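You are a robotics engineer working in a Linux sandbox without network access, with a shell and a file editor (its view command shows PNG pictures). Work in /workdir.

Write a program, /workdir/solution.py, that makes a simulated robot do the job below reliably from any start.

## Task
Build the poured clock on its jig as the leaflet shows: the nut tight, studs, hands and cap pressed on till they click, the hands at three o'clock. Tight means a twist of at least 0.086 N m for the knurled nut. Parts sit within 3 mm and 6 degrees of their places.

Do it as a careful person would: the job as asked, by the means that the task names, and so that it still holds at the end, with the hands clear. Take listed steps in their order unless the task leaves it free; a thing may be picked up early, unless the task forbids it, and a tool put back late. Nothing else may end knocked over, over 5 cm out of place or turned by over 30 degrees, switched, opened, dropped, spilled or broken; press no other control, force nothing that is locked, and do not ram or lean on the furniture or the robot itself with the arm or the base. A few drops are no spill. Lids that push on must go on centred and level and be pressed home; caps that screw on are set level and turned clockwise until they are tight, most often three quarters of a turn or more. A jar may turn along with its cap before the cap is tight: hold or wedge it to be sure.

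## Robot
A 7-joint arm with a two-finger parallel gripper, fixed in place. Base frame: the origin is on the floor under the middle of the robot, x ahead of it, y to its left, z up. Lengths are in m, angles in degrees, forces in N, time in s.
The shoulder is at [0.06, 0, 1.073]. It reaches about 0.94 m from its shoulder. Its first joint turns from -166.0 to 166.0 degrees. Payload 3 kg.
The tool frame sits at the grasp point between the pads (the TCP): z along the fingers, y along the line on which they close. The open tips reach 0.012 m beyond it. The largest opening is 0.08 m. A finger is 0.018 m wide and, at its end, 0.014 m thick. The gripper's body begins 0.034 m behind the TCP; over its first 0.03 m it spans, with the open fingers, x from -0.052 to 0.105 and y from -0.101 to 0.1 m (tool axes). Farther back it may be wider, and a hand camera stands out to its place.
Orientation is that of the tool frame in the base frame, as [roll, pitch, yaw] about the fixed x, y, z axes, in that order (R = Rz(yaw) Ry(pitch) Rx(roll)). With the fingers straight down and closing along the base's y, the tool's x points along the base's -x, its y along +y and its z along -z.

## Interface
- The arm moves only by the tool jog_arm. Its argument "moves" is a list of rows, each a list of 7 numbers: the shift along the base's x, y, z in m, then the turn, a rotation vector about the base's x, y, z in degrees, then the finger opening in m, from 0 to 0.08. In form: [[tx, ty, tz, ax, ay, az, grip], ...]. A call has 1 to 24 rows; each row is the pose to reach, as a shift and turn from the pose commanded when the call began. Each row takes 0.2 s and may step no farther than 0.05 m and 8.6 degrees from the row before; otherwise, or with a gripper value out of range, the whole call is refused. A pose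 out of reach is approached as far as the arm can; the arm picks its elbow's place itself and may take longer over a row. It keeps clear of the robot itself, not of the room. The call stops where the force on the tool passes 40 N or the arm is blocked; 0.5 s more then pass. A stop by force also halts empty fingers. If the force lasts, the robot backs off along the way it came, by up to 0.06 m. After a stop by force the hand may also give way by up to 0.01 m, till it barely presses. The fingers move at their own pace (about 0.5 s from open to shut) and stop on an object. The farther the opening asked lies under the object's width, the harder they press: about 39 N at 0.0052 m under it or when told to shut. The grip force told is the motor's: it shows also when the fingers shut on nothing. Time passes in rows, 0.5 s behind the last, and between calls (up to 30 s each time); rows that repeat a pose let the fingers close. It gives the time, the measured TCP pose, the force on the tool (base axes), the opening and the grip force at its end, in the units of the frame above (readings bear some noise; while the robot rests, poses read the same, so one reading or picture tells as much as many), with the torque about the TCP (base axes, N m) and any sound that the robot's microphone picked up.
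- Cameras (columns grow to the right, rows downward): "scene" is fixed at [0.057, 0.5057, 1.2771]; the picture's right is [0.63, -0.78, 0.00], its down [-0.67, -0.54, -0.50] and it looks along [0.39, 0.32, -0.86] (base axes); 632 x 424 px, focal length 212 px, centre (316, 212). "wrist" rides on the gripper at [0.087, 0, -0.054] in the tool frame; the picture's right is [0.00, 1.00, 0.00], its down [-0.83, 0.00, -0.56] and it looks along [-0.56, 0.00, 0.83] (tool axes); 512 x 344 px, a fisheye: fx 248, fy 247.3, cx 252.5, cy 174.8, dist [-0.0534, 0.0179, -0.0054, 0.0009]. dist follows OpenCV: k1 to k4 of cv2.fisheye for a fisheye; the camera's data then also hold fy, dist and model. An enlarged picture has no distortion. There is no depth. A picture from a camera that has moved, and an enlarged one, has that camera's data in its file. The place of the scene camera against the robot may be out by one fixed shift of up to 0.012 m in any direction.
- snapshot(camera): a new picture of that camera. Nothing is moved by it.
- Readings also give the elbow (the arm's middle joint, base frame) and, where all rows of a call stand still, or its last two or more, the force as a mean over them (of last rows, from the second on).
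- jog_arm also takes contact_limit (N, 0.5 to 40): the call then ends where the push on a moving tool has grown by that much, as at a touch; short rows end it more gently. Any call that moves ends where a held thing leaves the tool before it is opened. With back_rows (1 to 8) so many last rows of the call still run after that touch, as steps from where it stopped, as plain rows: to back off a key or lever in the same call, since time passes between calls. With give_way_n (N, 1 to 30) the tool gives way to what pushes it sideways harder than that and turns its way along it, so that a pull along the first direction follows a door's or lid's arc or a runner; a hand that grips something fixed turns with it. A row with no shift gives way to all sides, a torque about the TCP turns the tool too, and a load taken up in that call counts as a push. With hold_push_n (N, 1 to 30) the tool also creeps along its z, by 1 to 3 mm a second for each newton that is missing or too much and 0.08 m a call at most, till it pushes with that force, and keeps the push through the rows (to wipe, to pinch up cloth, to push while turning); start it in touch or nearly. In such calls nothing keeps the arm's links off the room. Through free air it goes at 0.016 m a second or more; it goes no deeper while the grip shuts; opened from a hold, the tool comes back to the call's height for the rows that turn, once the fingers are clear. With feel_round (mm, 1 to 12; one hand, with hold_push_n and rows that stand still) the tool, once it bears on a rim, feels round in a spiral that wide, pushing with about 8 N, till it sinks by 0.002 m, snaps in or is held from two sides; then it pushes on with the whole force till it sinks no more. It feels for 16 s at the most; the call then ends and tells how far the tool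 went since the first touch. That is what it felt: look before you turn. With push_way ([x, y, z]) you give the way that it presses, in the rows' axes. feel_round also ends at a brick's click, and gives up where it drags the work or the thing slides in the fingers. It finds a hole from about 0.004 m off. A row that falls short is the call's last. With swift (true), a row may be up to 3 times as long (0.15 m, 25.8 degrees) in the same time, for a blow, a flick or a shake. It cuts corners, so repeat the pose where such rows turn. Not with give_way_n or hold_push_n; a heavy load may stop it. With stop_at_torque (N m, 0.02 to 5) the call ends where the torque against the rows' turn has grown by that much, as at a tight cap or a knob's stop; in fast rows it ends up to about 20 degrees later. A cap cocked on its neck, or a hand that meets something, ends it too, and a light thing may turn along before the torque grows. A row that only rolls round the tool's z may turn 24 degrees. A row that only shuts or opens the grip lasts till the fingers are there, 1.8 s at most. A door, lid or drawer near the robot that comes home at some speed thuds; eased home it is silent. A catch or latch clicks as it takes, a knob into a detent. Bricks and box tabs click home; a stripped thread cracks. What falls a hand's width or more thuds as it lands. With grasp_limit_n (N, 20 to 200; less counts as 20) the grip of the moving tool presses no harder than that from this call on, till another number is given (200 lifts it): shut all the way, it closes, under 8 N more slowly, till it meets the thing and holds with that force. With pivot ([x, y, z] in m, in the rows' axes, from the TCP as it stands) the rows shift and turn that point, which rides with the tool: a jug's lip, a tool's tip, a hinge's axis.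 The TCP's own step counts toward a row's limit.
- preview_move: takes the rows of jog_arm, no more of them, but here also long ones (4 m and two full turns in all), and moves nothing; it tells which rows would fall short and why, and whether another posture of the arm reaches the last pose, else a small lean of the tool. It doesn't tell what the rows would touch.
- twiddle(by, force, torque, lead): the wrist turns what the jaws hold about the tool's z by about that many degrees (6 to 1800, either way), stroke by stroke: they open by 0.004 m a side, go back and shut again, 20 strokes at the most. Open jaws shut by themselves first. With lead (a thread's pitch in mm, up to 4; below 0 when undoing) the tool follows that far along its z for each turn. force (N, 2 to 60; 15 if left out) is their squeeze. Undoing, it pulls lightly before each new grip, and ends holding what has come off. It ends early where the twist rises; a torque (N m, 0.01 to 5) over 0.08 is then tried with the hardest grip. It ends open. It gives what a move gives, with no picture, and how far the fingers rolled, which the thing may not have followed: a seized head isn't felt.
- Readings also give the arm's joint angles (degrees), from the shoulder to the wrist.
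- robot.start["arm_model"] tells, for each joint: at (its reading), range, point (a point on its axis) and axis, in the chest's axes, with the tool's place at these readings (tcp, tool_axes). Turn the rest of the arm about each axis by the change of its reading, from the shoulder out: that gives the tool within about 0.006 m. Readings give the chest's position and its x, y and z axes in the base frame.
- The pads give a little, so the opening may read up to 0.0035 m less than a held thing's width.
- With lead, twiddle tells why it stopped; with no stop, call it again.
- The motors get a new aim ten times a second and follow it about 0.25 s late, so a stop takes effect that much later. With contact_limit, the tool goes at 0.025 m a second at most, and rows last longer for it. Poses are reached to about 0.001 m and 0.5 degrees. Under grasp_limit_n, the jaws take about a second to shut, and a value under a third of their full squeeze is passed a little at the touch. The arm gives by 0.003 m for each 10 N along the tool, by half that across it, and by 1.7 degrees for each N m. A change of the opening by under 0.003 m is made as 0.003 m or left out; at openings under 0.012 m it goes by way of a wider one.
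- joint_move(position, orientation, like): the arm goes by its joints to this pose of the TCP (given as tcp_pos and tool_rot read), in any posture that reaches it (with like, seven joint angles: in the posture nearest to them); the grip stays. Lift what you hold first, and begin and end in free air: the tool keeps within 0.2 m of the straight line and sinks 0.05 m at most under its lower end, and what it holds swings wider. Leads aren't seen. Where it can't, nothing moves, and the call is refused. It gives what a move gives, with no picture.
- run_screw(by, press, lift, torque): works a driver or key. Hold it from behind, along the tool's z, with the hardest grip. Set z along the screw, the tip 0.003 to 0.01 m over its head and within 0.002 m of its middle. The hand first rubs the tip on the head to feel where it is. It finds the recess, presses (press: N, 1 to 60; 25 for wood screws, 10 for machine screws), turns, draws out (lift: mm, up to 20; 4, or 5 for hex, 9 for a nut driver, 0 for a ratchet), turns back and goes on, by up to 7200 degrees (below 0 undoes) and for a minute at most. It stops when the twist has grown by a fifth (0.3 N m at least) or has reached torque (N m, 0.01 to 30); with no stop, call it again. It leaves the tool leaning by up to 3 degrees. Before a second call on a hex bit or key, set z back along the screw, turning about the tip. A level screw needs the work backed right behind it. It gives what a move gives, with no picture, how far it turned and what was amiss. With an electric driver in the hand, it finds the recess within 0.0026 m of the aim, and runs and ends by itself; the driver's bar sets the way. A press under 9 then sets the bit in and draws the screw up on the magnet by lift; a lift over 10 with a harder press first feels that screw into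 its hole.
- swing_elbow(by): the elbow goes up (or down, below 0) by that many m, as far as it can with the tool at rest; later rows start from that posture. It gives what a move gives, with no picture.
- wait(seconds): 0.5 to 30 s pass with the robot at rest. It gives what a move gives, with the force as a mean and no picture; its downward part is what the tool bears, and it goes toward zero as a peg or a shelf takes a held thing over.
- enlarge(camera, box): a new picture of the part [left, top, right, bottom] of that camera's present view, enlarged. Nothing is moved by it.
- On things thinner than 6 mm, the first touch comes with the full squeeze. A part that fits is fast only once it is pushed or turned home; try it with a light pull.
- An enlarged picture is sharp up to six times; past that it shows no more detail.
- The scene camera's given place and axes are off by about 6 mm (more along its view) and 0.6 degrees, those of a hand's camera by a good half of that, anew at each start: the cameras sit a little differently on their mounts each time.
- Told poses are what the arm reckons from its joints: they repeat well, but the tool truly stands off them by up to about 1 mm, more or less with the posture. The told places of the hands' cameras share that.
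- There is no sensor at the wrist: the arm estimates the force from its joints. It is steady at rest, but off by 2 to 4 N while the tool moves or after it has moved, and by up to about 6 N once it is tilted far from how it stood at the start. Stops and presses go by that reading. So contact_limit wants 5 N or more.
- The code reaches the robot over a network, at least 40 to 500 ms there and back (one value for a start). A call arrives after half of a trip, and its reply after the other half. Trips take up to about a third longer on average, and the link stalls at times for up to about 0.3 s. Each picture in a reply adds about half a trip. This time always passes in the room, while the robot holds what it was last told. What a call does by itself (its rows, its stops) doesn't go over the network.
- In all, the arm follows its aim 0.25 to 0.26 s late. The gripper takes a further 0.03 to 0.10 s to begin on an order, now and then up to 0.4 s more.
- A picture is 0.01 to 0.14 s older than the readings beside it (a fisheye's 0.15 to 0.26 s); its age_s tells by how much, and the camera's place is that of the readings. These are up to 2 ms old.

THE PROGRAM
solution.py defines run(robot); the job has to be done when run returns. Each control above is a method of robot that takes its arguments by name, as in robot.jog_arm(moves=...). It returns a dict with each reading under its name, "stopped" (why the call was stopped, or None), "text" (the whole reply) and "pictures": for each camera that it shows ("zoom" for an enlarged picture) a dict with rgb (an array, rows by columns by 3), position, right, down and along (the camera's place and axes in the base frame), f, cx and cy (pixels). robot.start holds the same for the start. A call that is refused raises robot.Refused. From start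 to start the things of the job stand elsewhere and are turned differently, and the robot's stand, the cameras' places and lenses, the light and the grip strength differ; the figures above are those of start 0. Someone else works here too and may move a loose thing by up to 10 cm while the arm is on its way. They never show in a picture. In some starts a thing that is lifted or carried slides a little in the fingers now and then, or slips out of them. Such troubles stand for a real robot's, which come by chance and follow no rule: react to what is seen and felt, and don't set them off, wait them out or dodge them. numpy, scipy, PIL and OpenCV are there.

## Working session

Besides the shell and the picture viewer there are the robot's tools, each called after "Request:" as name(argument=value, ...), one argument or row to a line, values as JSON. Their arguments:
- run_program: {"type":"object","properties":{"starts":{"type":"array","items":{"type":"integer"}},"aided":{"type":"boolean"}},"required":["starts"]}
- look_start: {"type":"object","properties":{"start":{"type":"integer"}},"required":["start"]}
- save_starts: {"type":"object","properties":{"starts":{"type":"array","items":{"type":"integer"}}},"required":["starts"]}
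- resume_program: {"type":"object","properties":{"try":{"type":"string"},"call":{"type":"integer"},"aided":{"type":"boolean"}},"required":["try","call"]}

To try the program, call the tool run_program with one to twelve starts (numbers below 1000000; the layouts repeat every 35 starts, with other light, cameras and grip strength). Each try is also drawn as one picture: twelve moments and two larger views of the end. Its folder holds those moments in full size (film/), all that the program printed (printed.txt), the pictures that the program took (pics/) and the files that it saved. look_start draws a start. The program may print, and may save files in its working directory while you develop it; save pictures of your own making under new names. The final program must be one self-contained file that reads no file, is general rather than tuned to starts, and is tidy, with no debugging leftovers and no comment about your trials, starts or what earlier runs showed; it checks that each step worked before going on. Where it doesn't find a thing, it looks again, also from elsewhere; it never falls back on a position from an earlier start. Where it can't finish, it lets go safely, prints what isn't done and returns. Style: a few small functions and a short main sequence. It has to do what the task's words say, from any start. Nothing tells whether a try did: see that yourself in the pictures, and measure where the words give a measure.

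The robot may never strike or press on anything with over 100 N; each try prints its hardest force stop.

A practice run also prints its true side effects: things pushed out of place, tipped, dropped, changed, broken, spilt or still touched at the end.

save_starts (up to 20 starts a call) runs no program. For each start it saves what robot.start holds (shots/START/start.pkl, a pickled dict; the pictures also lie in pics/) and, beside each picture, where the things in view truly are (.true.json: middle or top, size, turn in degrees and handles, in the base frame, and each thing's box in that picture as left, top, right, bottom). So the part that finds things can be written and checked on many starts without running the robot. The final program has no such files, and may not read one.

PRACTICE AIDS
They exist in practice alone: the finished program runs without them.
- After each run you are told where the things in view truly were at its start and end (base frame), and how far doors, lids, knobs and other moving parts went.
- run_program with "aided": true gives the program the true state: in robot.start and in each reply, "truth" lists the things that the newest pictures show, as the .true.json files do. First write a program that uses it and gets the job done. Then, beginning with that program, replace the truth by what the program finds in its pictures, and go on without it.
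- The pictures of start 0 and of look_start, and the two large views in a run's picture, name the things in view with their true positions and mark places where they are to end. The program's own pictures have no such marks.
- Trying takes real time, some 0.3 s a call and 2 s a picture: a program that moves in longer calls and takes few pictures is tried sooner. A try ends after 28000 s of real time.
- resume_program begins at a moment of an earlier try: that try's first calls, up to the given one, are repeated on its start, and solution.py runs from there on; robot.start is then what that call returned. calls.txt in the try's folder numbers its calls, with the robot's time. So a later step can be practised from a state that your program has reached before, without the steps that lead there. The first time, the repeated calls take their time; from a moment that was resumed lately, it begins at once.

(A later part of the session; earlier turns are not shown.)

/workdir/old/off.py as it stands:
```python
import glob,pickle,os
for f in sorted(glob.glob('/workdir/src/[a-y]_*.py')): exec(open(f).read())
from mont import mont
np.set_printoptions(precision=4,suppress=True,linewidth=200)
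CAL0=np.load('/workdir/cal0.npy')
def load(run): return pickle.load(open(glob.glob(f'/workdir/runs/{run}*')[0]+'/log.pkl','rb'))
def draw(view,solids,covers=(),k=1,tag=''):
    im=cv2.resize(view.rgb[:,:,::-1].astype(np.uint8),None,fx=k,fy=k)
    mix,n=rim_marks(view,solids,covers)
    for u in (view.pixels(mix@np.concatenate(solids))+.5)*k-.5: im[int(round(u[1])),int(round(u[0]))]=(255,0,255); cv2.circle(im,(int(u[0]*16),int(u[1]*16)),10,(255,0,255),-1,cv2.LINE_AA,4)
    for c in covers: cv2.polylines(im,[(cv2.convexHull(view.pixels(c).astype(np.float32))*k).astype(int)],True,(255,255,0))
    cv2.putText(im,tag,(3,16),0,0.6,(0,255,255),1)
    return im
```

```bash
cd /workdir; cat src/e_handle.py
```

```text
# ---------------------------------------------------------------- taking and placing

PLAY = 0.008


def awkwardness(tool, opening, obstacles):
    """How badly a pose of the tool suits the room round it and the arm."""
    near = obstacles[(flat(obstacles - tool.pos) < 0.2) & (obstacles[:, 2] > tool.pos[2] - TIPS - 0.0005)]
    crowding = np.maximum(0.005 - clearances(tool, opening, near), 0).sum()
    lowness = max(0.765 - (tool @ [[0.112, 0, -0.042], [0, -0.102, -0.035], [0, 0.102, -0.035]])[:, 2].min(), 0)
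    twist = wrist_turn(tool)
    return 1000 * (crowding + 5 * lowness + max(overreach(tool), 0)) + 3 * (twist / 135) ** 8 + abs(twist + 60) / 200


def choose_grip(bench, part, goals):
    """The tool's pose in the part's frame, and the width there, that suit best where it lies and at one of its goals."""
    obstacles, options = np.concatenate([bench.arm.obstacles(), clutter(bench, part)]), []
    obstacles = obstacles[flat(obstacles - part.pose.pos) < 0.2]
    for (turn, width, tips), pitch in product(part.kind.grips, (0, -8, 8, -16, 16)):
        middle = Pose(tips, tool_axes(turn, pitch)) @ Pose([0, 0, -TIPS])
        later = min(awkwardness(goal @ middle, 0, obstacles[:0]) for goal in goals[::3])
        askew = abs(pitch) / 8 + 60 * abs((part.pose @ middle).axes[2, 1]) + 100 * tips[2]
        askew += 150 * flat(tips) + 300 * abs(width - part.kind.width)
        for shift in (0, -0.005, 0.005):
            grip = middle @ Pose([shift, 0, 0])
            dip = max(tips[2] - 0.001 - (grip @ [[-0.009, 0, TIPS], [0.009, 0, TIPS]])[:, 2].min(), 0)
            cost = awkwardness(part.pose @ (grip + dip * UP), width + PLAY, obstacles) + 300 * abs(shift) + 1000 * dip
            options.append((cost + later + askew, grip + dip * UP, width))
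    return min(options, key=lambda option: option[0])[1:]


def safe_height(bench, tool):
    """The least height at which the tool in this pose, and the held part, clear what stands on the table."""
    points, kind, part = bench.arm.obstacles(), bench.held.kind, tool @ bench.held.hold
    under = points[flat(points - part.pos) < kind.size + 0.015, 2].max(initial=REST_TOP)
    tool += (under + 0.008 - (part @ kind.corners)[:, 2].min()) * UP
    while not bench.arm.is_clear(tool, bench.held.width):
        tool += 0.005 * UP
    return tool.pos[2]


def ferry(bench, goal):
    """Carries the held part gently and no higher than need be, and ends in this pose of the tool."""
    arm = bench.arm
    poses = [arm.aim] + path(arm.aim, goal, 0.015, True)
    rows = np.arange(len(poses))
    ramps = 0.015 * np.maximum(np.abs(rows - rows[:, None]) - 1, 0)
    heights = np.max([safe_height(bench, pose) for pose in poses] - ramps, axis=1)
    poses = [Pose(at_height(pose.pos, z), pose.axes) for pose, z in zip(poses, heights)]
    arm.go(path(arm.aim, poses[0], 0.02) + poses[1:] + path(poses[-1], goal, 0.01), arm.grip)


def grasp(bench, part, grip, width):
    """Grips a part after a last look at it."""
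    arm, kind = bench.arm, part.kind
    arm.travel(part.pose @ grip + 0.045 * UP, width + PLAY)
    view = bench.eye.zoom(part.pose.pos, kind.size + 0.008)
    pose, _ = fit([*part.views, view], kind, part.pose, SPREAD, (0.0015, 0.0008))
    if fit([view], kind, pose, SPREAD / 4, [0.001])[1] < 0.3:
        raise Trouble('it is no longer where it was')
    pose = Pose(pose.pos, turned(0, 0, pose.yaw - part.pose.yaw) @ part.pose.axes)
    if arm.sink(pose @ grip) > max(0.0025, 0.0015 - (grip @ [0, 0, TIPS])[2]):
        reach = (width + PLAY) / 2 + 0.007
        arm.things[tuple(arm.pose.pos)] = arm.pose @ block((-0.005, 0.005), (-reach, reach), [TIPS])
        raise Trouble('the fingers met something')
    arm.follow([(arm.aim, max(width - 0.0005, kind.squeeze + 0.0035))] + [(arm.aim, kind.squeeze)] * 3)
    hold = arm.pose.inverse() @ pose
    bench.held = Record(kind=kind, width=width, hold=Pose(hold.pos * [1, 0, 1], hold.axes), home=arm.aim)


def take(bench, part, grip, width):
    grasp(bench, part, grip, width)
    bench.arm.rise(safe_height(bench, bench.arm.aim))
    check_grip(bench)


def is_held(bench):
    arm, width, kind = bench.arm, bench.held.width, bench.held.kind
    least = max(min(width, kind.width) - 0.0045, kind.squeeze + 0.0007)
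    return least < arm.opening < width + 0.002 and 'left the tool' not in str(arm.reply['stopped'])


def check_grip(bench):
    if not is_held(bench):
        raise Trouble('it is not in the fingers')


def take_aim(bench, goal, place):
    """Finds how the part sits in the fingers now, and where the place's mark is; gives the tool's pose for the goal."""
    held, tool = bench.held, bench.arm.pose
    check_grip(bench)
    view = bench.eye.zoom(tool @ held.hold.pos - 0.008 * UP, held.kind.size + 0.016)
    pose, quality = fit([view], held.kind, view.tool @ held.hold, [0.0006, 0.0006, 0.002, 1.5, 1.5, 3])
    if quality > 0.4:
        held.hold = view.tool.inverse() @ pose
    if place.mark:
        mark, quality = fit([view], place.mark, Pose(at_height(goal.pos, place.rim)), [0.002, 0.002, 0, 0, 0, 0])
        goal = Pose(at_height(mark.pos, goal.pos[2]), goal.axes) if quality > 0.6 else goal
    return goal @ held.hold.inverse()


def destination(goals, rim, snug, mark=None):
    """Where a part goes: its possible poses, the height that it has to pass, and what shows at that height."""
    return Record(goals=goals, rim=rim, snug=snug, mark=mark)


def lower(bench, place):
    """Lowers the held part into the handiest goal; gives the tool's pose for that goal."""
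    arm, held = bench.arm, bench.held
    goal = min(place.goals, key=lambda goal: awkwardness(goal @ held.hold.inverse(), held.width + PLAY, arm.obstacles()))
    over = (place.rim + 0.003 - (goal @ held.kind.corners)[:, 2].min()) * UP
    ferry(bench, goal @ held.hold.inverse() + over + 0.012 * UP)
    for attempt in range(4):
        tool = take_aim(bench, goal, place)
        arm.move(tool + over, step=0.005, rest=1)
        arm.settle()
        if arm.sink(tool, 6) < place.snug:
            return tool
        if attempt or not place.mark:
            arm.follow([(arm.aim, arm.grip)] * 3, hold_push_n=9, feel_round=2 + attempt / 2, push_way=[0, 0, -1])
            tool = Pose(at_height(arm.pose.pos, tool.pos[2]), tool.axes)
            if arm.pose.pos[2] < tool.pos[2] or arm.sink(tool, 6) < place.snug:
                return tool
        arm.rise(tool.pos[2] + over[2] + 0.012)
    raise Trouble('it did not find its way in')


def release(bench):
    bench.arm.set_grip(bench.held.width + PLAY)
    bench.held = None


def carry(bench, part, place):
    """Takes a part and lowers it into a place, still held."""
    take(bench, part, *choose_grip(bench, part, place.goals))
    return lower(bench, place)


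def stand_up(bench, part):
    """Lays a part in the open. If it has fallen over, the tipped hand then takes it and is tipped back.

    A stud goes into the rack, but one that stands on its head is only laid on its side. Gives where the part is put."""
    spot, heading = open_spot(bench), bench.jig.yaw + 75
    racked = part.kind.tipped < 180 and 'stud' in part.kind.name
    foot = free_rack_hole(bench) - 0.005 * UP if racked else spot
    carry(bench, part, destination([level(spot - part.kind.bottom * UP, heading)], TABLE, 0.02))
    release(bench)
    laid = examine(bench, part.kind, spot + 0.015 * UP)
    if laid and laid.kind.tipped == part.kind.tipped == 180:
        laid.pose = level(laid.pose.pos, heading)
    elif not laid or laid.kind.tipped % 180 == 0 or part.kind.tipped == 180 or abs(wrap(laid.pose.yaw - heading)) > 35:
        return spot + 0.015 * UP
    kind, heel = laid.kind, -0.002 if laid.kind.tipped == 180 else -0.0045
    take(bench, laid, Pose([heel, 0, kind.bottom], tool_axes(180, 47)) @ Pose([0.009, 0, -TIPS]), kind.width)
    goal = level(foot, bench.jig.yaw - 90) @ Pose([0.0007, 0, 0], turned(0, min(kind.tipped, 73), 0)) @ Pose(-kind.foot)
    lower(bench, destination([goal], foot[2] + 0.005, 0.003 if racked else 0.02))
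    release(bench)
    return at_height(foot, 0.755)


def is_hemmed_in(bench, part, place):
    """Tells whether the part can only be taken far from its middle."""
    return flat(choose_grip(bench, part, place.goals)[0].pos) > 0.012


def put_in(bench, kind, place):
    """Finds a part of this kind and lowers it into its place, still held."""
    part = find(bench, kind, place.goals[0].pos)
    for _ in range(3):
        if part and (part.kind.tipped or is_hemmed_in(bench, part, place)):
            part = examine(bench, kind, stand_up(bench, part))
    if not part or part.kind.tipped:
        raise Trouble('it did not stay upright')
    return carry(bench, part, place)


def clicked(arm):
    return arm.heard.rfind('snap') > arm.heard.rfind('pop')


def press(arm, tool):
    """Presses ever harder toward this pose of the tool until something snaps or slides, then eases off."""
    for depth in np.arange(1, 7) * 0.003:
        if clicked(arm) or arm.reply['force'][2] > 26 or arm.pose.pos[2] < tool.pos[2] - 0.0015:
            break
        arm.move(tool + -depth * UP, step=0.0012, contact_limit=32)
    arm.move(Pose(at_height(tool.pos, arm.pose.pos[2]), tool.axes))
    return clicked(arm)


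def touch(bench, point, opening, force=6):
    """Sets the fingertips, this far apart, down on what lies under a point; gives how far over the point that is."""
    arm = bench.arm
    tool = within_reach(Pose(point + (TIPS + bench.sag) * UP, tool_axes(attitude(arm.aim)[2])), point)
    arm.move(raised(arm.aim, tool.pos[2] + 0.014))
    arm.move(raised(tool, arm.aim.pos[2]))
    arm.set_grip(opening)
    arm.sink(tool + -0.004 * UP, force)
    return arm.pose.pos[2] - tool.pos[2]


def let_go(bench):
    """Puts back what is still in the fingers, notes where the work was left, and lifts the hand clear."""
    arm = bench.arm
    if bench.held and is_held(bench):
        with suppress(Trouble):
            ferry(bench, bench.held.home + 0.02 * UP)
            arm.sink(bench.held.home)
    bench.held, bench.left_at = None, arm.pose.pos
    arm.set_grip(min(max(arm.opening + PLAY, 0.02), 0.08))
    arm.rise()


def persist(bench, step, *details):
    """Does a step, and after trouble does it again from its start."""
    bench.left_at, bench.arm.heard = None, ''
    for _ in range(5):
        try:
            return step(bench, *details)
        except Trouble as trouble:
            print(f'{step.__name__}: {trouble}')
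            let_go(bench)
    raise Trouble(f'{step.__name__} failed again and again')
```

```bash
cd /workdir; cat src/f_steps.py
```

```text
# ---------------------------------------------------------------- the steps

def any_turn(point):
    return [Pose(point, axes) for axes in all_round(15)]


def look_round(bench):
    """Finds the jig and the leaflet, and sets the camera right."""
    find_jig(bench)
    for spot in SPOTS:
        bench.survey(spot)
    find_leaflet(bench)
    calibrate(bench)
    measure_jig(bench)
    for _, movement in max((bench.sightings(spot, MOVEMENT)[:1] for spot in SPOTS), key=lambda found: [score for score, _ in found]):
        bench.arm.things['movement'] = movement @ np.concatenate([grid((-0.03, 0.03), (-0.03, 0.03), 0.002, 0.006).reshape(-1, 3), disc(0.008, 0.043)])


def seat_movement(bench):
    """Its top then tells by how much the fingertips stand lower here than the arm reckons."""
    arm, top = bench.arm, bench.jig + CASE_TOP * UP
    arm.things.pop('movement', None)
    put_in(bench, MOVEMENT, destination([bench.jig + MOVEMENT.seat * UP], NEST_TOP, MOVEMENT.snug))
    release(bench)
    sag = touch(bench, top.pos, 0.014)
    views = bench.stereo(top.pos + 0.025 * UP, 0.03)
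    spindle, quality = fit(views, SPINDLE, top, [0.002, 0.002, 0.003, 0.01, 0.01, 0.01], (0.002, 0.001, 0.0006))
    if quality < 0.4 or spindle.apart(top)[0] > 0.003 or abs(sag) > 0.0025:
        raise Trouble('it is not down in the nest')
    bench.spindle, bench.sag = at_height(spindle.pos, 0), sag
    arm.things['spindle'] = bench.spindle + disc(0.002, SPINDLE_TOP)
    bench.fitted.append(bench.spindle)


def stud_in_the_way(bench):
    """A loose stud that the face would cover or hem in, or None."""
    for spot in SPOTS[0], SPOTS[3]:
        bench.survey(spot)
        seen = [(score, kind, pose.pos) for kind in (GOLD_STUD, WHITE_STUD) for score, pose in bench.sightings(spot, kind)]
        for score, kind, point in sorted(seen, key=lambda sighting: -sighting[0]):
            distance = flat(point - bench.spindle)
            if score > 0.56 and 0.03 < distance < 0.16 and not (distance > 0.11 and on_wood(bench.surveys[spot], point)):
                part = examine(bench, kind, point)
                if part:
                    return part


def clear_studs(bench):
    for _ in range(12):
        part = stud_in_the_way(bench)
        if not part:
            return
        if part.kind.tipped:
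            stand_up(bench, part)
        else:
            carry(bench, part, destination(any_turn(free_rack_hole(bench) + 0.005 * UP), RACK_TOP, 0.003))
            release(bench)


def washer_is_on(bench, kind):
    return abs(touch(bench, at_height(bench.spindle, kind.seat + kind.top), 0.012)) < 0.001


def put_washer(bench, kind):
    """A washer that left the fingers over the spindle may have fallen into its place."""
    if bench.left_at is not None and flat(bench.left_at - bench.spindle) < 0.02 and washer_is_on(bench, kind):
        return
    put_in(bench, kind, destination(any_turn(at_height(bench.spindle, kind.seat + 0.003)), SPINDLE_TOP, kind.snug))
    release(bench)
    if not washer_is_on(bench, kind):
        raise Trouble('it does not lie on its seat')


def scoop(face, lift, slope, opening):
    """The tool on its side, its lower finger under the face's tip, which it has tipped up by lift degrees."""
    edge = face @ ([0, 0.04, -0.008] - turned(-lift, 0, 0) @ [0, 0.131, 0])
    return Pose(edge, tool_axes(face.yaw + 180, 0, 90 - slope)) @ Pose([0, -opening / 2, 0.008])


def guide(arm, steps, trail):
    """Follows steps and adds them to a trail; where the hand is held up, it goes back along the whole trail."""
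    trail += steps
    if not arm.follow(steps):
        here = np.argmin([pose.apart(arm.pose)[0] for pose, _ in trail])
        arm.follow([(pose, arm.grip) for pose in path(arm.aim, trail[here][0], 0.005)] + trail[here::-1])
        raise Trouble('the hand was held up')


def take_face(bench):
    """Slips a finger under the face's tip, tips it up on its rest and pinches it; gives the hand's trail."""
    arm, face, trail = bench.arm, find_face(bench), []
    face = ring_pose([bench.look(face.pos, 0.075, height=0.2, lean=5, pitch=15)], face)
    face = level(at_height(face.pos, REST_TOP + 0.008), face.yaw)
    under = scoop(face, 0, 48, 0.05) + -0.0015 * UP
    before = under + -0.045 * face.axes[:, 1]
    aside = max(wrap(face.yaw + 150 - bearing(before.pos - SHOULDER)), 0)
    arm.travel(Pose(before.pos + 0.12 * UP, tool_axes(face.yaw + 180 - aside, 0, 55)), 0.05)
    if not (arm.move(before + 0.1 * UP) and arm.move(before, step=0.005, contact_limit=8)):
        raise Trouble('the hand met something')
    guide(arm, [(pose, 0.05) for pose in path(before, under, 0.005) + [under] * 2], trail)
    tipping = [*np.linspace((0, 48, 0.05), (8, 42, 0.04), 9), *np.linspace((8, 42, 0.04), (12, 37, 0.028), 7)]
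    guide(arm, [(scoop(face, *state), state[2]) for state in tipping] + [(scoop(face, 12, 37, 0.02), 0.0)] * 6, trail)
    guide(arm, [(scoop(face, *state), 0.0) for state in np.linspace((12, 37, 0.02), (22, 25, 0.009), 11)], trail)
    lifted = Pose(at_height(arm.aim.pos, 0.875), tool_axes(face.yaw + 180, 0, 80))
    guide(arm, [(pose, 0.0) for pose in path(arm.aim, lifted, 0.008) + [lifted]], trail)
    if arm.opening < 0.003:
        raise Trouble('it is not in the fingers')
    return trail


def face_in_hand(bench):
    """The pose of the face's middle in the tool's frame, from its outline seen edge on."""
    views = [bench.eye.enlarge(box) for box in ([192, 0, 312, 110], [192, 220, 312, 340])]
    middle = Pose([0, 0.083, 0])
    outline = kind('face', BLACK, [middle @ np.concatenate(HALVES) + 0.004 * UP])
    pinch, quality = fit(views, outline, views[0].tool @ Pose(axes=turned(90, 0, 0)),
                         [0.002, 0.004, 0.001, 1, 1, 5], (0.006, 0.003, 0.001, 0.0006))
    return views[0].tool.inverse() @ pinch @ middle


def lay_face(bench):
    """Threads the face onto the spindle, sloping as the hand needs it, and lets its tip down by opening."""
    def tool(z, slope):
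        return Pose(at_height(bench.spindle, z), jig.axes @ turned(-slope, 0, 0)) @ hold.inverse()

    arm, jig, hold = bench.arm, bench.jig, Pose([0, 0, 0.083], turned(90, 0, 0))
    trail = take_face(bench)
    guide(arm, [(pose, 0.0) for pose in path(arm.aim, tool(0.846, 10), 0.02) + [tool(0.846, 10)]], trail)
    hold = face_in_hand(bench)
    guide(arm, [(pose, 0.0) for pose in path(arm.aim, tool(0.828, 10), 0.005) + [tool(0.828, 10)]], trail)
    threading = [*np.linspace((0.828, 10), (0.824, 10), 4), *np.linspace((0.824, 10), (0.8065, 16), 14)]
    guide(arm, [(tool(*state), 0.0) for state in threading], trail)
    arm.follow([(arm.aim, opening) for opening in (0.012, 0.012, 0.016, 0.02, 0.02, *np.linspace(0.024, 0.06, 10), 0.06)])
    arm.follow([(pose, 0.08) for pose in path(arm.aim, arm.aim + -0.045 * jig.axes[:, 1], 0.004)])
    arm.rise(0.92)
    arm.things['face'] = face_points(level(at_height(bench.spindle, FACE_TOP), jig.yaw))


def measure_face(bench):
    goal = level(at_height(bench.spindle, FACE_TOP), bench.jig.yaw)
    face = ring_pose([bench.look(goal.pos, 0.07, turn=turn) for turn in (0, 90)], goal)
    if flat(face.pos - goal.pos) > 0.003 or face.apart(goal)[1] > 6 or face.tilt() > 1.2:
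        raise Trouble('the face does not lie on the jig as it should')
    bench.face = level(at_height(face.pos, 0), face.yaw)


def seat_face(bench):
    """Presses the face down over the bush with a fingertip on either side of the spindle."""
    arm, top = bench.arm, at_height(bench.spindle, FACE_TOP)
    arm.travel(Pose(top + 0.05 * UP, tool_axes(bench.jig.yaw + 180)), 0.016)
    for width in (2, 3, 4):
        if touch(bench, top, 0.016, 10) < 0.001:
            break
        arm.follow([(arm.aim, arm.grip)] * 3, hold_push_n=12, feel_round=width, push_way=[0, 0, -1])
    measure_face(bench)


def twiddle(bench, by, torque):
    """Turns the nut from a centred grip; tells whether it met this twist."""
    arm = bench.arm
    arm.move(Pose(at_height(bench.spindle, 0.8015), tool_axes(attitude(arm.aim)[2])), step=0.003, rest=1)
    reply = arm.robot.twiddle(by=by, force=15, lead=1.25, torque=torque)
    arm.read(reply)
    arm.aim, arm.grip, arm.rests = arm.pose, NUT.width + 0.012, 0
    arm.set_grip(arm.grip)
    arm.unwind()
    return 'twist' in str(reply['stopped'])


def start_nut(bench):
    seat = at_height(bench.spindle, NUT.seat)
    put_in(bench, NUT, destination(any_turn(seat + 0.0075 * UP), SPINDLE_TOP, NUT.snug))
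    release(bench)


def find_nut(bench):
    """The nut's middle, once it is down on the washer."""
    seat = Pose(at_height(bench.spindle, NUT.seat))
    nut, quality = fit(bench.stereo(seat.pos, 0.025), NUT, seat, SPREAD)
    if quality < 0.4 or nut.pos[2] > NUT.seat + 0.002:
        raise Trouble('the nut is not down')
    return nut.pos


def tighten_nut(bench):
    bench.arm.travel(Pose(at_height(bench.spindle, 0.83), tool_axes(bearing(bench.spindle - SHOULDER) + 45)), 0.032)
    bench.arm.unwind()
    if not all(any(twiddle(bench, by, torque) for _ in range(5)) for by, torque in ((720, 0.12), (90, 0.2), (90, 0.2))):
        raise Trouble('it does not get tight')
    find_nut(bench)


def press_home(bench, tool):
    """Presses the held part on till it clicks; if the grip is too weak for that, the fingertips do it."""
    arm, kind = bench.arm, bench.held.kind
    top = tool @ bench.held.hold.pos + kind.top * UP
    press(arm, tool)
    release(bench)
    if not clicked(arm):
        height = touch(bench, top, 0.007 if kind.holes else 0.0)
        if height > kind.snug or not (press(arm, arm.aim + -height * UP) or touch(bench, top, arm.grip) < 0.0009):
            raise Trouble(f'the {kind.name} does not click')


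def set_stud(bench, hour):
    kind = WHITE_STUD if hour % 3 else GOLD_STUD
    seat = bench.face @ HOURS[hour] + kind.seat * UP
    press_home(bench, put_in(bench, kind, destination(any_turn(seat), FACE_TOP, kind.snug, RING)))
    bench.arm.things[hour] = seat + disc(kind.width / 2, kind.top)[::3]
    bench.fitted.append(seat)


def measure_dial(bench):
    """The work has some play in the jig, so the spindle and the hours are found anew."""
    bench.spindle = at_height(find_nut(bench), 0)
    guess = level(at_height(bench.spindle, WHITE_STUD.seat), bench.face.yaw)
    studs, quality = fit([bench.look(guess.pos, 0.07)], WHITE_STUDS, guess, SPREAD, (0.004, 0.002, 0.001, 0.0006))
    if quality < 0.4:
        raise Trouble('the studs do not show where they should')
    bench.face = level(bench.spindle, studs.yaw)


def on_spindle(bench, kind, goal):
    """The part that sits on the spindle about as its goal has it, or None."""
    views, turns = bench.stereo(goal.pos, kind.size + 0.015), [0] if kind is CAP else range(-40, 41, 5)
    fits = [fit(views, kind, goal.nudged([0, 0, z, 0, 0, turn]), SPREAD) for z, turn in product((0, 0.005), turns)]
    pose, quality = max(fits, key=lambda found: found[1])
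    if quality > 0.55 and flat(pose.pos - goal.pos) < 0.003:
        return Record(kind=kind, pose=level(pose.pos, pose.yaw), views=views)


def check_seat(bench, kind, goal):
    part = on_spindle(bench, kind, goal)
    if not part or part.pose.apart(goal)[0] > 0.003 or part.pose.apart(goal)[1] > 6:
        raise Trouble(f'the {kind.name} does not sit as it should')
    bench.face = level(at_height(part.pose.pos, 0), bench.face.yaw)


def point_hand(bench, part, goal):
    """Grips a hand that sits loose on the spindle and turns it to its hour; gives the tool's pose for its seat."""
    arm, ways = bench.arm, [Pose((TIPS - 0.0025) * UP, tool_axes(turn)) for turn in (0, 180)]
    grasp(bench, part, min(ways, key=lambda grip: abs(wrist_turn(goal @ grip))), part.kind.width)
    check_grip(bench)
    hub = arm.aim @ bench.held.hold.pos
    arm.move(Pose(hub, goal.axes) @ bench.held.hold.inverse(), rest=1)
    return arm.aim + (goal.pos[2] - hub[2]) * UP


def set_hand(bench, kind, hour):
    """A hand that has clicked no longer turns, so it is first laid on loose and looked at."""
    goal = bench.face @ level(kind.seat * UP, bearing(HOURS[hour]))
    part = bench.left_at is not None and on_spindle(bench, kind, goal)
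    if not part and not clicked(bench.arm):
        put_in(bench, kind, destination([goal], SPINDLE_TOP, kind.snug))
        release(bench)
        part = on_spindle(bench, kind, goal)
    if part and not clicked(bench.arm):
        press_home(bench, point_hand(bench, part, goal))
    check_seat(bench, kind, goal)


def set_cap(bench):
    goal = bench.face + CAP.seat * UP
    if not clicked(bench.arm):
        press_home(bench, put_in(bench, CAP, destination(any_turn(goal.pos), SPINDLE_TOP, CAP.snug)))
    check_seat(bench, CAP, goal)


STEPS = [('the look round', look_round),
         ('the movement', seat_movement),
         ('clearing the jig', clear_studs),
         ('the rubber washer', put_washer, RUBBER),
         ('the face', lay_face),
         ('seating the face', seat_face),
         ('the brass washer', put_washer, BRASS),
         ('the nut', start_nut),
         ('tightening the nut', tighten_nut),
         ('finding the holes', measure_face),
         *[(f'the stud at {hour}', set_stud, hour) for hour in (12, 3, 6, 9, 1, 2, 4, 5, 7, 8, 10, 11)],
         ('finding the spindle', measure_dial),
         ('the hour hand', set_hand, HOUR_HAND, 3),
         ('the minute hand', set_hand, MINUTE_HAND, 12),
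         ('the cap', set_cap)]


def run(robot):
    bench = Bench(robot)
    for done, (name, *step) in enumerate(STEPS):
        try:
            persist(bench, *step)
        except (Trouble, robot.Refused) as trouble:
            print(f'Stopped at {name}: {trouble}. Not done:', ', '.join(left[0] for left in STEPS[done:]))
            break
    with suppress(Trouble, robot.Refused):
        let_go(bench)
        bench.arm.rise(0.95)
```

```bash
cd /workdir; cat devlib.py; cat off.py; cat lg.sh; ls runs | tail -30; cat sv.py
```

```text
# ================= development hooks
import pickle,sys,traceback,time
T0=time.time()
np.set_printoptions(precision=4,suppress=True,linewidth=200)
DEV=Record(step=0,n=0,pic=0,t=0,truth=[],bench=None,views=[])
KNOWN={'time_s','tcp_pos','tool_rot','force','moment','opening','grip_force','joint angles','elbow','stopped','text','pictures','truth','mean force','chest position','chest axes',"joints allow a turn about the tool's z of",'arm_model','stops so far'}
_print=print
def say(*a):
    with open('log.txt','a') as f: _print(f'[{DEV.n} {DEV.t:.0f}]',*a,*([f'real {time.time()-T0:.0f} cpu {time.process_time():.0f}'] if a[0] in('==','end') else []),file=f)
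def print(*a): say('!!',*a); _print(f'[{DEV.n}]',' '.join(map(str,a))[:110])
class Spy:
    def __init__(s,robot): 
        s._r=robot; s.start=dict(robot.start); s.Refused=robot.Refused
        if 'wrist' not in s.start.get('pictures',{}): s.start['pictures']=robot.snapshot(camera='wrist')['pictures']
        s.start.setdefault('arm_model',{'range':[0]*6+[[-209,119]]})
    def __getattr__(s,k):
        f=getattr(s._r,k)
        def g(**kw):
            r=f(**kw); DEV.n+=1; DEV.t=r.get('time_s',DEV.t)
            if r.get('truth') is not None: DEV.truth=r['truth']
            x={k:v for k,v in r.items() if k not in KNOWN and not k.startswith('stopped in')}
            if k not in('snapshot','enlarge') and (r['stopped'] or x or kw.get('contact_limit',0)>30): say('   #',k,r.get('tcp_pos'),'F',r.get('force'),'w',r.get('opening'),(r['stopped'] or '').replace('the force on the tool changed by as much as was asked','touch')[:70],x or '')
            return r
        return g
def _wrap(name,before=None,after=None):
    f=globals()[name]
    def g(*a,**k):
        if before: before(*a,**k)
        r=f(*a,**k)
        if after: after(r,*a,**k)
        return r
    g.__name__=name; globals()[name]=g
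_enl=Eye.enlarge
def _enlarge(s,box):
    v=_enl(s,box); DEV.pic+=1; v.n=DEV.pic; fr=sys._getframe(1); names=[]
    while fr and len(names)<3:
        if fr.f_code.co_name not in('g','zoom','look','stereo','<listcomp>','persist'): names.append(fr.f_code.co_name)
        fr=fr.f_back
    p=dict(v.picture); p['rgb']=cv2.imencode('.jpg',p['rgb'],[cv2.IMWRITE_JPEG_QUALITY,95,cv2.IMWRITE_JPEG_SAMPLING_FACTOR,cv2.IMWRITE_JPEG_SAMPLING_FACTOR_444])[1]
    with open('views.pkl','ab') as f: pickle.dump(dict(n=v.n,call=DEV.n,tag='/'.join(names),picture=p,camera=(v.camera.pos,v.camera.axes),tool=(v.tool.pos,v.tool.axes),table=v.table,truth=DEV.truth),f)
    return v
Eye.enlarge=_enlarge
def _truth(kind,pose):
    c=[x for x in DEV.truth if kind.name.split()[0] in x['name'] and kind.name.split()[-1] in x['name'] and flat(np.array(x['centre'])-pose.pos)<0.04]
    if not c: return ''
    x=min(c,key=lambda x:flat(np.array(x['centre'])-pose.pos)); return f"| true {np.round((np.array(x['centre'])-pose.pos)*1e3,1)} yaw {x['yaw']} tilt {x['tilt']} z {x['foot_top_z']}"
def _fit(r,views,kind,guess,*a):
    who=sys._getframe(2).f_code.co_name
    if who.startswith('<') or who=='best_fit': return
    d=guess.inverse()@r[0]
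    with open('fits.pkl','ab') as f: pickle.dump(dict(who=who,views=[v.n for v in views],kind=kind.name,solids=kind.solids,guess=(guess.pos,guess.axes),pose=(r[0].pos,r[0].axes),q=r[1]),f)
    say('  fit',who,kind.name+(f'({kind.tipped})' if kind.tipped else ''),[v.n for v in views],r[0].pos,f'yaw {r[0].yaw:.1f} tilt {r[0].tilt():.1f} q {r[1]:.2f} moved',np.round((r[0].pos-guess.pos)*1e3,1),f'{guess.apart(r[0])[1]:.1f}',_truth(kind,r[0]))
_wrap('fit',after=_fit)
def _best(r,views,kind,guess):
    if r[1]<0.55: return
    with open('fits.pkl','ab') as f: pickle.dump(dict(who='examine',views=[v.n for v in views],kind=kind.name,solids=kind.solids,guess=(guess.pos,guess.axes),pose=(r[0].pos,r[0].axes),q=r[1]),f)
    say('  fit examine',kind.name,kind.tipped,[v.n for v in views],r[0].pos,f'yaw {r[0].yaw:.1f} tilt {r[0].tilt():.1f} q {r[1]:.2f}',_truth(kind,r[0]))
_wrap('best_fit',after=_best)
def _grip(r,bench,part,goals):
    g,w=r; t=part.pose@g
    say('  grip at',np.round(bench.jig.inverse()@part.pose.pos,3),'yaw',round(wrap(attitude(t)[2]-bench.jig.yaw-90)),'lean',round(flat(attitude(t))),'shift',round(g.inverse().pos[0]*1e3),'tips',round((g@[0,0,TIPS])[2]*1e3,1),'w',round(w,4),'clear',np.round(clearances(t,w+PLAY,np.array([p for p in np.concatenate([bench.arm.obstacles(),clutter(bench,part)]) if p[2]>t.pos[2]-TIPS-0.0005]))*1e3),'over',round(overreach(t)*1e3))
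_wrap('choose_grip',after=_grip)
_wrap('take_aim',after=lambda r,b,*a:say('  held',b.held.hold.pos*1e3,'w',b.arm.opening,b.arm.reply['grip_force'],'aim-pose',(b.arm.aim.pos-b.arm.pose.pos)*1e3,[round(x) for x in b.arm.reply['joint angles']]))
_wrap('lower',after=lambda r,b,*a:say('  lowered: tool-goal',(b.arm.pose.pos-r.pos)*1e3,'F',b.arm.reply['force']))
_wrap('press',after=lambda r,arm,t:say('  pressed',r,(arm.pose.pos-t.pos)*1e3))
_wrap('touch',after=lambda r,*a:say('  touch',round(r*1e3,1)))
_wrap('on_spindle',after=lambda r,b,k,g:say('  on_spindle',k.name,r and ((r.pose.pos-g.pos)*1e3,round(wrap(r.pose.yaw-g.yaw),1),round(fit(r.views,k,r.pose,SPREAD)[1],2),_truth(k,r.pose))))
_wrap('calibrate',after=lambda r,b:say('  mount',(b.eye.told.inverse()@b.eye.mount).pos*1e3,b.eye.told.apart(b.eye.mount)[1]))
_wrap('find_leaflet',after=lambda r,b:say('  leaflet',b.jig.inverse()@b.arm.things['leaflet'][[0,125]]))
_wrap('guide',after=lambda r,arm,*a:say('  guide',[round(x) for x in arm.reply['joint angles']],arm.reply['force'],arm.opening))
def _state(b):
    S=lambda p:None if p is None else (p.pos.tolist(),p.axes.tolist())
    with open('states.pkl','ab') as f: pickle.dump(dict(call=DEV.n,jig=S(b.jig),face=S(b.face),spindle=b.spindle,mount=S(b.eye.mount),told=S(b.eye.told),table=b.eye.table,things=b.arm.things,fitted=b.fitted,sag=b.sag,step=DEV.step),f)
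for _n in ('look_round','clear_studs','stand_up','seat_movement','put_washer','lay_face','seat_face','measure_face','start_nut','tighten_nut','set_stud','measure_dial','set_hand','set_cap'):
    _wrap(_n,before=lambda b,*a,_n=_n:(say('==',_n,*[getattr(x,'name',x if isinstance(x,int) else '') for x in a]),_state(b)))
def _relink():
    for i,s in enumerate(STEPS): STEPS[i]=tuple(globals()[x.__name__] if callable(x) else x for x in s)
_relink()
_run=run
def run(robot):
    try: _run(Spy(robot))
    except Exception: traceback.print_exc(file=sys.stdout)
    say('end')
import glob,pickle,os,time
for f in sorted(glob.glob('/workdir/src/[a-y]_*.py')): exec(compile(open(f).read(),f,'exec'))
from mont import mont
np.set_printoptions(precision=4,suppress=True,linewidth=200)
def rundir(run): return sorted(glob.glob(f'/workdir/runs/{run}*'),key=len)[0]
def load(run): return pickle.load(open(rundir(run)+'/log.pkl','rb'))
MOUNT0=Pose([0.0866,0,-0.0536],Rotation.from_matrix(np.array([[0.0, -0.827, -0.5622], [1.0, 0.0, 0.0], [0.0, -0.5622, 0.827]])).as_matrix())
def oldview(c,mount=MOUNT0,table=None):
    tool=camera_pose(c)@MOUNT0.inverse(); v=View(c,tool@mount,table); v.tool=tool; return v
def draw(view,kind=None,pose=None,k=1,tag=''):
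    im=cv2.resize(view.picture['rgb'][:,:,::-1].astype(np.uint8),None,fx=k,fy=k)
    if kind and pose:
        S=[pose@s for s in kind.solids]; mix,n=outline(view,S)
        for u in (view.pixels(mix@np.concatenate(S))+.5)*k-.5: cv2.circle(im,(int(u[0]*16),int(u[1]*16)),14,(255,0,255),-1,cv2.LINE_AA,4)
    cv2.putText(im,tag,(3,20),0,0.7,(0,255,255),2)
    return im
def classes(view):
    t=view.image.transpose(2,0,1)
    im=GOLD.share(*t)[...,None]*[0,220,255]+WHITE.share(*t)[...,None]*[255,255,255]+BLACK.share(*t)[...,None]*[255,60,0]+WOOD.share(*t)[...,None]*[0,0,140]
    return np.clip(im,0,255).astype(np.uint8)
def unpickle(path):
    if not os.path.exists(path): return []
    out=[]
    with open(path,'rb') as f:
        while True:
            try: out.append(pickle.load(f))
            except EOFError: return out
class Run:
    def __init__(s,name):
        s.dir=rundir(name); s.raw={v['n']:v for v in unpickle(s.dir+'/views.pkl')}; s.fits=unpickle(s.dir+'/fits.pkl'); s.states=unpickle(s.dir+'/states.pkl')
    def view(s,n):
        r=s.raw[n]; p=dict(r['picture']); p['rgb']=cv2.imdecode(p['rgb'],1); v=View(p,Pose(*r['camera']),r['table']); v.tool=Pose(*r['tool']); v.n=n; v.truth=r['truth']; v.tag=r['tag']; return v
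    def bench(s,k=-1):
        st=s.states[k]; P=lambda p:None if p is None else Pose(p[0],np.array(p[1]))
        b=Bench.__new__(Bench); b.arm=Arm.__new__(Arm); b.arm.things=st['things']; b.jig=P(st['jig']); b.face=P(st['face']); b.spindle=st['spindle']; b.surveys={}; b.eye=Record(mount=P(st['mount']),told=P(st['told'])); return b
    def pic(s,n):
        v=s.view(n); fs=[f for f in s.fits if n in f['views']]
        if not fs: return draw(v,tag=f'{n} {v.tag[:22]}')
        f=fs[-1]; return draw(v,Record(solids=f['solids']),Pose(*f['pose']),tag=f"{n} {f['who'][:14]} {f['q']:.2f}")
def sheet(ims,cols=4,size=400,name='m'):
    ims=[cv2.copyMakeBorder(i,0,max(i.shape[:2])-i.shape[0],0,max(i.shape[:2])-i.shape[1],0) for i in ims]
    ims=[cv2.resize(i,(size,size),interpolation=cv2.INTER_AREA) for i in ims]
    while len(ims)%cols: ims.append(ims[0]*0)
    cv2.imwrite(f'/workdir/pics/{name}.png',np.vstack([np.hstack(ims[i:i+cols]) for i in range(0,len(ims),cols)]))
#!/bin/sh
# condensed log
d=$(ls -d runs/$1 runs/$1_* 2>/dev/null | head -1); f=$d/log.txt; [ -f $f ] || f=$d/printed.txt
grep -v "fit grasp .* \[[0-9]*\] \|fit free_rack\|fit on_spindle" $f | sed -e 's/moved \[[^]]*\] [0-9.]*//; s/; the commanded pose.*//; s/  */ /g; s/jog_arm //; s/stopped in //' | cut -c1-${2:-150}
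032_start6
032_start7
032_start8
033_start37
033_start40
033_start42
033_start43
033_start45
033_start46
033_start47
033_start49
033_start50
033_start51
033_start53
033_start54
034_start47
035_start7
036_start43
037_start35
037_start36
037_start38
037_start39
037_start41
037_start44
037_start48
037_start52
037_start75
037_start82
037_start85
037_start86
# sv.py cols size RUN:n,n,n RUN:n-n ...
import sys
exec(open('/workdir/off.py').read())
ims=[]
for a in sys.argv[3:]:
    r,ns=a.split(':'); R=Run(r)
    for x in ns.split(','):
        lo,_,hi=x.partition('-')
        ims+=[R.pic(n) for n in range(int(lo),int(hi or lo)+1)]
sheet(ims,int(sys.argv[1]),int(sys.argv[2]))
```

```bash
cd /workdir; ./lg.sh 037_start44 200 | awk -F'[][ ]' '$2>=380' | head -120
```

```text
[380 835] # [0.2561, 0.4983, 0.8019] F [0.7, -0.1, 7.0] w 0.0104 
[381 836] # [0.2559, 0.4981, 0.8008] F [-0.6, -2.1, 12.7] w 0.0104 {'heard': 'snap'}
[382 836] pressed True [-0.2454 -0.1582 -0.3298]
[383 838] == set_stud 7 real 1238 cpu 92
[390 847] fit examine white stud 0 [104, 105] [0.5513 0.4895 0.7522] yaw -0.0 tilt 0.0 q 1.00 | true [-0.3 0.5 -4.2] yaw 51.0 tilt 0 z [0.74, 0.756]
[390 847] grip at [0.243 0.151 0.752] yaw -15 lean 0 shift 0 tips -1.5 w 0.012 clear [16. 19. 13. 9. 22.] over -91
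[390 847] grip at [0.243 0.151 0.752] yaw -15 lean 0 shift 0 tips -1.5 w 0.012 clear [16. 19. 13. 9. 22.] over -91
[390 847] grip at [0.243 0.151 0.752] yaw -15 lean 0 shift 0 tips -1.5 w 0.012 clear [16. 19. 13. 9. 22.] over -91
[390 847] grip at [0.243 0.151 0.752] yaw -15 lean 0 shift 0 tips -1.5 w 0.012 clear [16. 19. 13. 9. 22.] over -91
[392 853] fit grasp white stud [104, 105, 106] [0.5513 0.4894 0.7519] yaw -0.5 tilt 0.3 q 1.00 | true [-0.3 0.6 -3.9] yaw 51.0 tilt 0 z [0.74, 0.756]
[398 866] fit take_aim white stud [107] [0.2146 0.5426 0.8122] yaw 44.8 tilt 0.1 q 0.73 | true [ 0.4 1.4 -4.2] yaw 90.0 tilt 8 z [0.799, 0.817]
[398 866] fit take_aim ring [107] [0.2143 0.5401 0.785 ] yaw 0.0 tilt 0.0 q 1.00 
[398 866] held [ 1.3834 -0.1785 13.4324] w 0.0104 35.1 aim-pose [-0.1111 -0.4241 0.1564] [67, 26, 7, 124, -6, 30, 3]
[400 870] lowered: tool-goal [-0.0531 0.1797 2.1588] F [1.0, -1.7, 3.7]
[401 871] # [0.2145, 0.5417, 0.8046] F [0.1, -4.1, 10.6] w 0.0104 
[402 872] # [0.2146, 0.5421, 0.8044] F [-0.6, -6.0, 15.7] w 0.0104 
[403 873] # [0.2148, 0.5423, 0.8042] F [-0.9, -8.4, 21.7] w 0.0104 
[404 874] # [0.2148, 0.5423, 0.8017] F [-1.8, -7.2, 24.2] w 0.0104 {'heard': 'snap'}
[405 875] pressed True [ 0.2469 -0.2203 -1.1412]
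[406 876] == set_stud 8 real 1295 cpu 97
[413 884] fit examine hour hand 0 [109, 110] [0.5 0.3058 0.7603] yaw -45.3 tilt 0.0 q 0.89 | true [ 12. -10.8 -0.3] yaw -44.0 tilt 0 z [0.757, 0.763]
[413 884] fit examine minute hand 0 [109, 110] [0.5 0.3057 0.7604] yaw -46.4 tilt 0.0 q 0.71 
[419 892] fit examine white stud 0 [112, 113] [0.4362 0.5168 0.7521] yaw -0.0 tilt 0.0 q 1.00 | true [-0.2 1.2 -4.1] yaw -143.0 tilt 0 z [0.74, 0.756]
[419 892] grip at [0.142 0.089 0.752] yaw 0 lean 0 shift 0 tips -1.5 w 0.012 clear [17. 12. 8. 20. 50.] over -144
[419 892] grip at [0.142 0.089 0.752] yaw 0 lean 0 shift 0 tips -1.5 w 0.012 clear [17. 12. 8. 20. 50.] over -144
[419 892] grip at [0.142 0.089 0.752] yaw 0 lean 0 shift 0 tips -1.5 w 0.012 clear [17. 12. 8. 20. 50.] over -144
[419 892] grip at [0.142 0.089 0.752] yaw 0 lean 0 shift 0 tips -1.5 w 0.012 clear [17. 12. 8. 20. 50.] over -144
[421 898] fit grasp white stud [112, 113, 114] [0.4362 0.5166 0.7522] yaw -0.0 tilt 0.5 q 1.00 | true [-0.2 1.4 -4.2] yaw -143.0 tilt 0 z [0.74, 0.756]
[426 913] fit take_aim white stud [115] [0.2153 0.5736 0.8111] yaw 15.2 tilt 0.2 q 0.71 | true [-0.3 0.4 -4.1] yaw -128.0 tilt 1 z [0.799, 0.816]
[426 913] fit take_aim ring [115] [0.2153 0.5716 0.785 ] yaw 0.0 tilt 0.0 q 1.00 
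[426 913] held [-0.1506 0.1172 10.4645] w 0.0108 37.8 aim-pose [ 0.0223 -0.385 -0.0188] [72, 30, 3, 117, -3, 33, 17]
[428 917] lowered: tool-goal [0.1136 0.3634 1.5358] F [0.3, -0.2, 4.0]
[429 918] # [0.2154, 0.572, 0.8013] F [-0.3, -2.5, 8.9] w 0.0108 
[430 919] # [0.2155, 0.572, 0.8002] F [-0.9, -5.2, 13.8] w 0.0108 {'heard': 'snap'}
[431 920] pressed True [ 0.3136 -0.0366 0.5358]
[432 921] == set_stud 10 real 1358 cpu 103
[439 930] fit examine white stud 0 [117, 118] [0.4504 0.5519 0.7513] yaw -0.1 tilt 0.0 q 1.00 | true [-0.4 0.1 -3.3] yaw -102.0 tilt 0 z [0.74, 0.756]
[439 930] fit examine white stud 57 [117, 118] [0.4505 0.5521 0.7499] yaw 70.8 tilt 0.0 q 0.62 | true [-0.5 -0.1 -1.9] yaw -102.0 tilt 0 z [0.74, 0.756]
[439 930] grip at [0.127 0.124 0.751] yaw 0 lean 0 shift 0 tips -1.5 w 0.012 clear [ 6. 15. 12. 19. 48.] over -108
[439 930] grip at [0.127 0.124 0.751] yaw 0 lean 0 shift 0 tips -1.5 w 0.012 clear [ 6. 15. 12. 19. 48.] over -108
[439 930] grip at [0.127 0.124 0.751] yaw 0 lean 0 shift 0 tips -1.5 w 0.012 clear [ 6. 15. 12. 19. 48.] over -108
[439 930] grip at [0.127 0.124 0.751] yaw 0 lean 0 shift 0 tips -1.5 w 0.012 clear [ 6. 15. 12. 19. 48.] over -108
[441 937] fit grasp white stud [117, 118, 119] [0.4504 0.5519 0.7512] yaw -0.4 tilt 0.6 q 0.52 | true [-6.4 39.1 -3.2] yaw 131.0 tilt 0 z [0.74, 0.756]
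[441 937] !! set_stud: it is no longer where it was
[443 940] == set_stud 10 real 1383 cpu 110
[451 947] fit examine white stud 0 [122, 123] [0.4445 0.59 0.7514] yaw 0.0 tilt 0.0 q 1.00 | true [-0.5 1. -3.4] yaw 131.0 tilt 0 z [0.74, 0.756]
[451 947] grip at [0.096 0.147 0.751] yaw 0 lean 0 shift 0 tips -1.5 w 0.012 clear [16. 15. 30. 13. 34.] over -80
[451 947] grip at [0.096 0.147 0.751] yaw 0 lean 0 shift 0 tips -1.5 w 0.012 clear [16. 15. 30. 13. 34.] over -80
[451 947] grip at [0.096 0.147 0.751] yaw 0 lean 0 shift 0 tips -1.5 w 0.012 clear [16. 15. 30. 13. 34.] over -80
[451 947] grip at [0.096 0.147 0.751] yaw 0 lean 0 shift 0 tips -1.5 w 0.012 clear [16. 15. 30. 13. 34.] over -80
[453 954] fit grasp white stud [122, 123, 124] [0.4446 0.59 0.7513] yaw 0.1 tilt 0.9 q 1.00 | true [-0.6 1. -3.3] yaw 131.0 tilt 0 z [0.74, 0.756]
[458 969] fit take_aim white stud [125] [0.2597 0.614 0.8117] yaw 14.9 tilt 0.3 q 0.80 | true [-0.7 -0. -2.7] yaw 146.0 tilt 0 z [0.8, 0.817]
[458 969] fit take_aim ring [125] [0.2592 0.6129 0.785 ] yaw 0.0 tilt 0.0 q 1.00 
[458 969] held [-0.2978 0.0892 10.1526] w 0.0104 35.2 aim-pose [-0.4374 0.0414 0.1709] [70, 36, 2, 105, -2, 39, 13]
[460 973] # [0.2594, 0.6134, 0.801] F [1.1, -0.5, 0.7] w 0.0104 row 7: touch
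[460 973] lowered: tool-goal [0.2948 0.806 1.347 ] F [1.1, -0.5, 0.7]
[461 975] # [0.2589, 0.6129, 0.8002] F [1.4, 0.6, 5.1] w 0.0104 
[462 976] # [0.2588, 0.613, 0.7998] F [0.7, -1.9, 10.5] w 0.0108 
[463 977] # [0.2589, 0.6131, 0.799] F [0.4, -4.0, 13.9] w 0.0108 {'heard': 'snap'}
[464 978] pressed True [-0.6052 0.006 -0.553 ]
[465 979] == set_stud 11 real 1444 cpu 116
[480 997] fit examine white stud 0 [131, 132] [0.5677 0.2754 0.7627] yaw -0.1 tilt 28.9 q 0.61 
[480 997] fit examine hour hand 0 [131, 132] [0.5679 0.2756 0.7594] yaw 46.3 tilt 0.0 q 0.95 
[480 997] fit examine minute hand 0 [131, 132] [0.5679 0.2756 0.7594] yaw 46.4 tilt 0.0 q 0.98 
[480 997] fit examine white stud 57 [131, 132] [0.5678 0.2751 0.7619] yaw 59.8 tilt 0.0 q 0.56 
[484 1002] fit examine hour hand 0 [133, 134] [0.5001 0.3059 0.7597] yaw -45.2 tilt 0.0 q 0.92 | true [ 11.9 -10.9 0.3] yaw -44.0 tilt 0 z [0.757, 0.763]
[484 1002] fit examine minute hand 0 [133, 134] [0.5001 0.3058 0.7599] yaw -46.6 tilt 0.0 q 0.70 
[538 1079] !! set_stud: no white stud was found
[539 1083] == set_stud 11 real 1589 cpu 141
[551 1098] fit examine white stud 0 [166, 167] [0.5679 0.2758 0.7622] yaw -0.4 tilt 28.5 q 0.56 
[551 1098] fit examine hour hand 0 [166, 167] [0.5682 0.2761 0.7586] yaw 46.2 tilt 0.0 q 0.85 
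[551 1098] fit examine minute hand 0 [166, 167] [0.5682 0.276 0.7588] yaw 46.4 tilt 0.0 q 0.92 
[555 1103] fit examine hour hand 0 [168, 169] [0.5002 0.306 0.7595] yaw -45.0 tilt 0.0 q 0.92 | true [ 11.8 -11. 0.5] yaw -44.0 tilt 0 z [0.757, 0.763]
[555 1103] fit examine minute hand 0 [168, 169] [0.5002 0.3059 0.7599] yaw -46.6 tilt 0.0 q 0.71 
[633 1207] !! set_stud: no white stud was found
[634 1208] == set_stud 11 real 1782 cpu 174
[646 1223] fit examine white stud 0 [213, 214] [0.5671 0.2747 0.7627] yaw -0.1 tilt 0.0 q 0.56 
[646 1223] fit examine hour hand 0 [213, 214] [0.5682 0.2759 0.759 ] yaw 46.2 tilt 0.0 q 0.88 
[646 1223] fit examine minute hand 0 [213, 214] [0.5682 0.2759 0.7591] yaw 46.4 tilt 0.0 q 0.97 
[650 1228] fit examine hour hand 0 [215, 216] [0.5001 0.3061 0.7591] yaw -44.9 tilt 0.0 q 0.92 | true [ 11.9 -11.1 0.9] yaw -44.0 tilt 0 z [0.757, 0.763]
[650 1228] fit examine minute hand 0 [215, 216] [0.5002 0.3059 0.7597] yaw -46.6 tilt 0.0 q 0.70 
[740 1351] !! set_stud: no white stud was found
[741 1354] == set_stud 11 real 2017 cpu 215
[753 1370] fit examine white stud 0 [266, 267] [0.5678 0.2756 0.7626] yaw -0.1 tilt 28.8 q 0.60 
[753 1370] fit examine hour hand 0 [266, 267] [0.568 0.2759 0.7594] yaw 46.2 tilt 0.0 q 0.90 
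[753 1370] fit examine minute hand 0 [266, 267] [0.568 0.2759 0.7594] yaw 46.3 tilt 0.0 q 0.99 
[757 1375] fit examine hour hand 0 [268, 269] [0.5002 0.3059 0.7595] yaw -45.1 tilt 0.0 q 0.92 | true [ 11.8 -10.9 0.5] yaw -44.0 tilt 0 z [0.757, 0.763]
[757 1375] fit examine minute hand 0 [268, 269] [0.5002 0.3058 0.7597] yaw -46.5 tilt 0.0 q 0.70 
[867 1519] !! set_stud: no white stud was found
[868 1520] == set_stud 11 real 2269 cpu 256
[880 1534] fit examine white stud 0 [329, 330] [0.5675 0.2751 0.7634] yaw -0.2 tilt 27.4 q 0.58 
[880 1534] fit examine hour hand 0 [329, 330] [0.5678 0.2753 0.7606] yaw 46.3 tilt 0.0 q 0.90 
[880 1534] fit examine minute hand 0 [329, 330] [0.5678 0.2754 0.7604] yaw 46.4 tilt 0.0 q 1.00 
[884 1538] fit examine hour hand 0 [331, 332] [0.5 0.3058 0.76 ] yaw -45.3 tilt 0.0 q 0.91 | true [ 12. -10.8 0. ] yaw -44.0 tilt 0 z [0.757, 0.763]
[884 1538] fit examine minute hand 0 [331, 332] [0.5 0.3058 0.7601] yaw -46.4 tilt 0.0 q 0.69 
[1002 1707] !! set_stud: no white stud was found
[1003 1709] !! Stopped at the stud at 11: set_stud failed again and again. Not done: the stud at 11, finding the spindle, the hour hand, the minute hand, the cap
[1004 1710] end real 2704 cpu 315
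```

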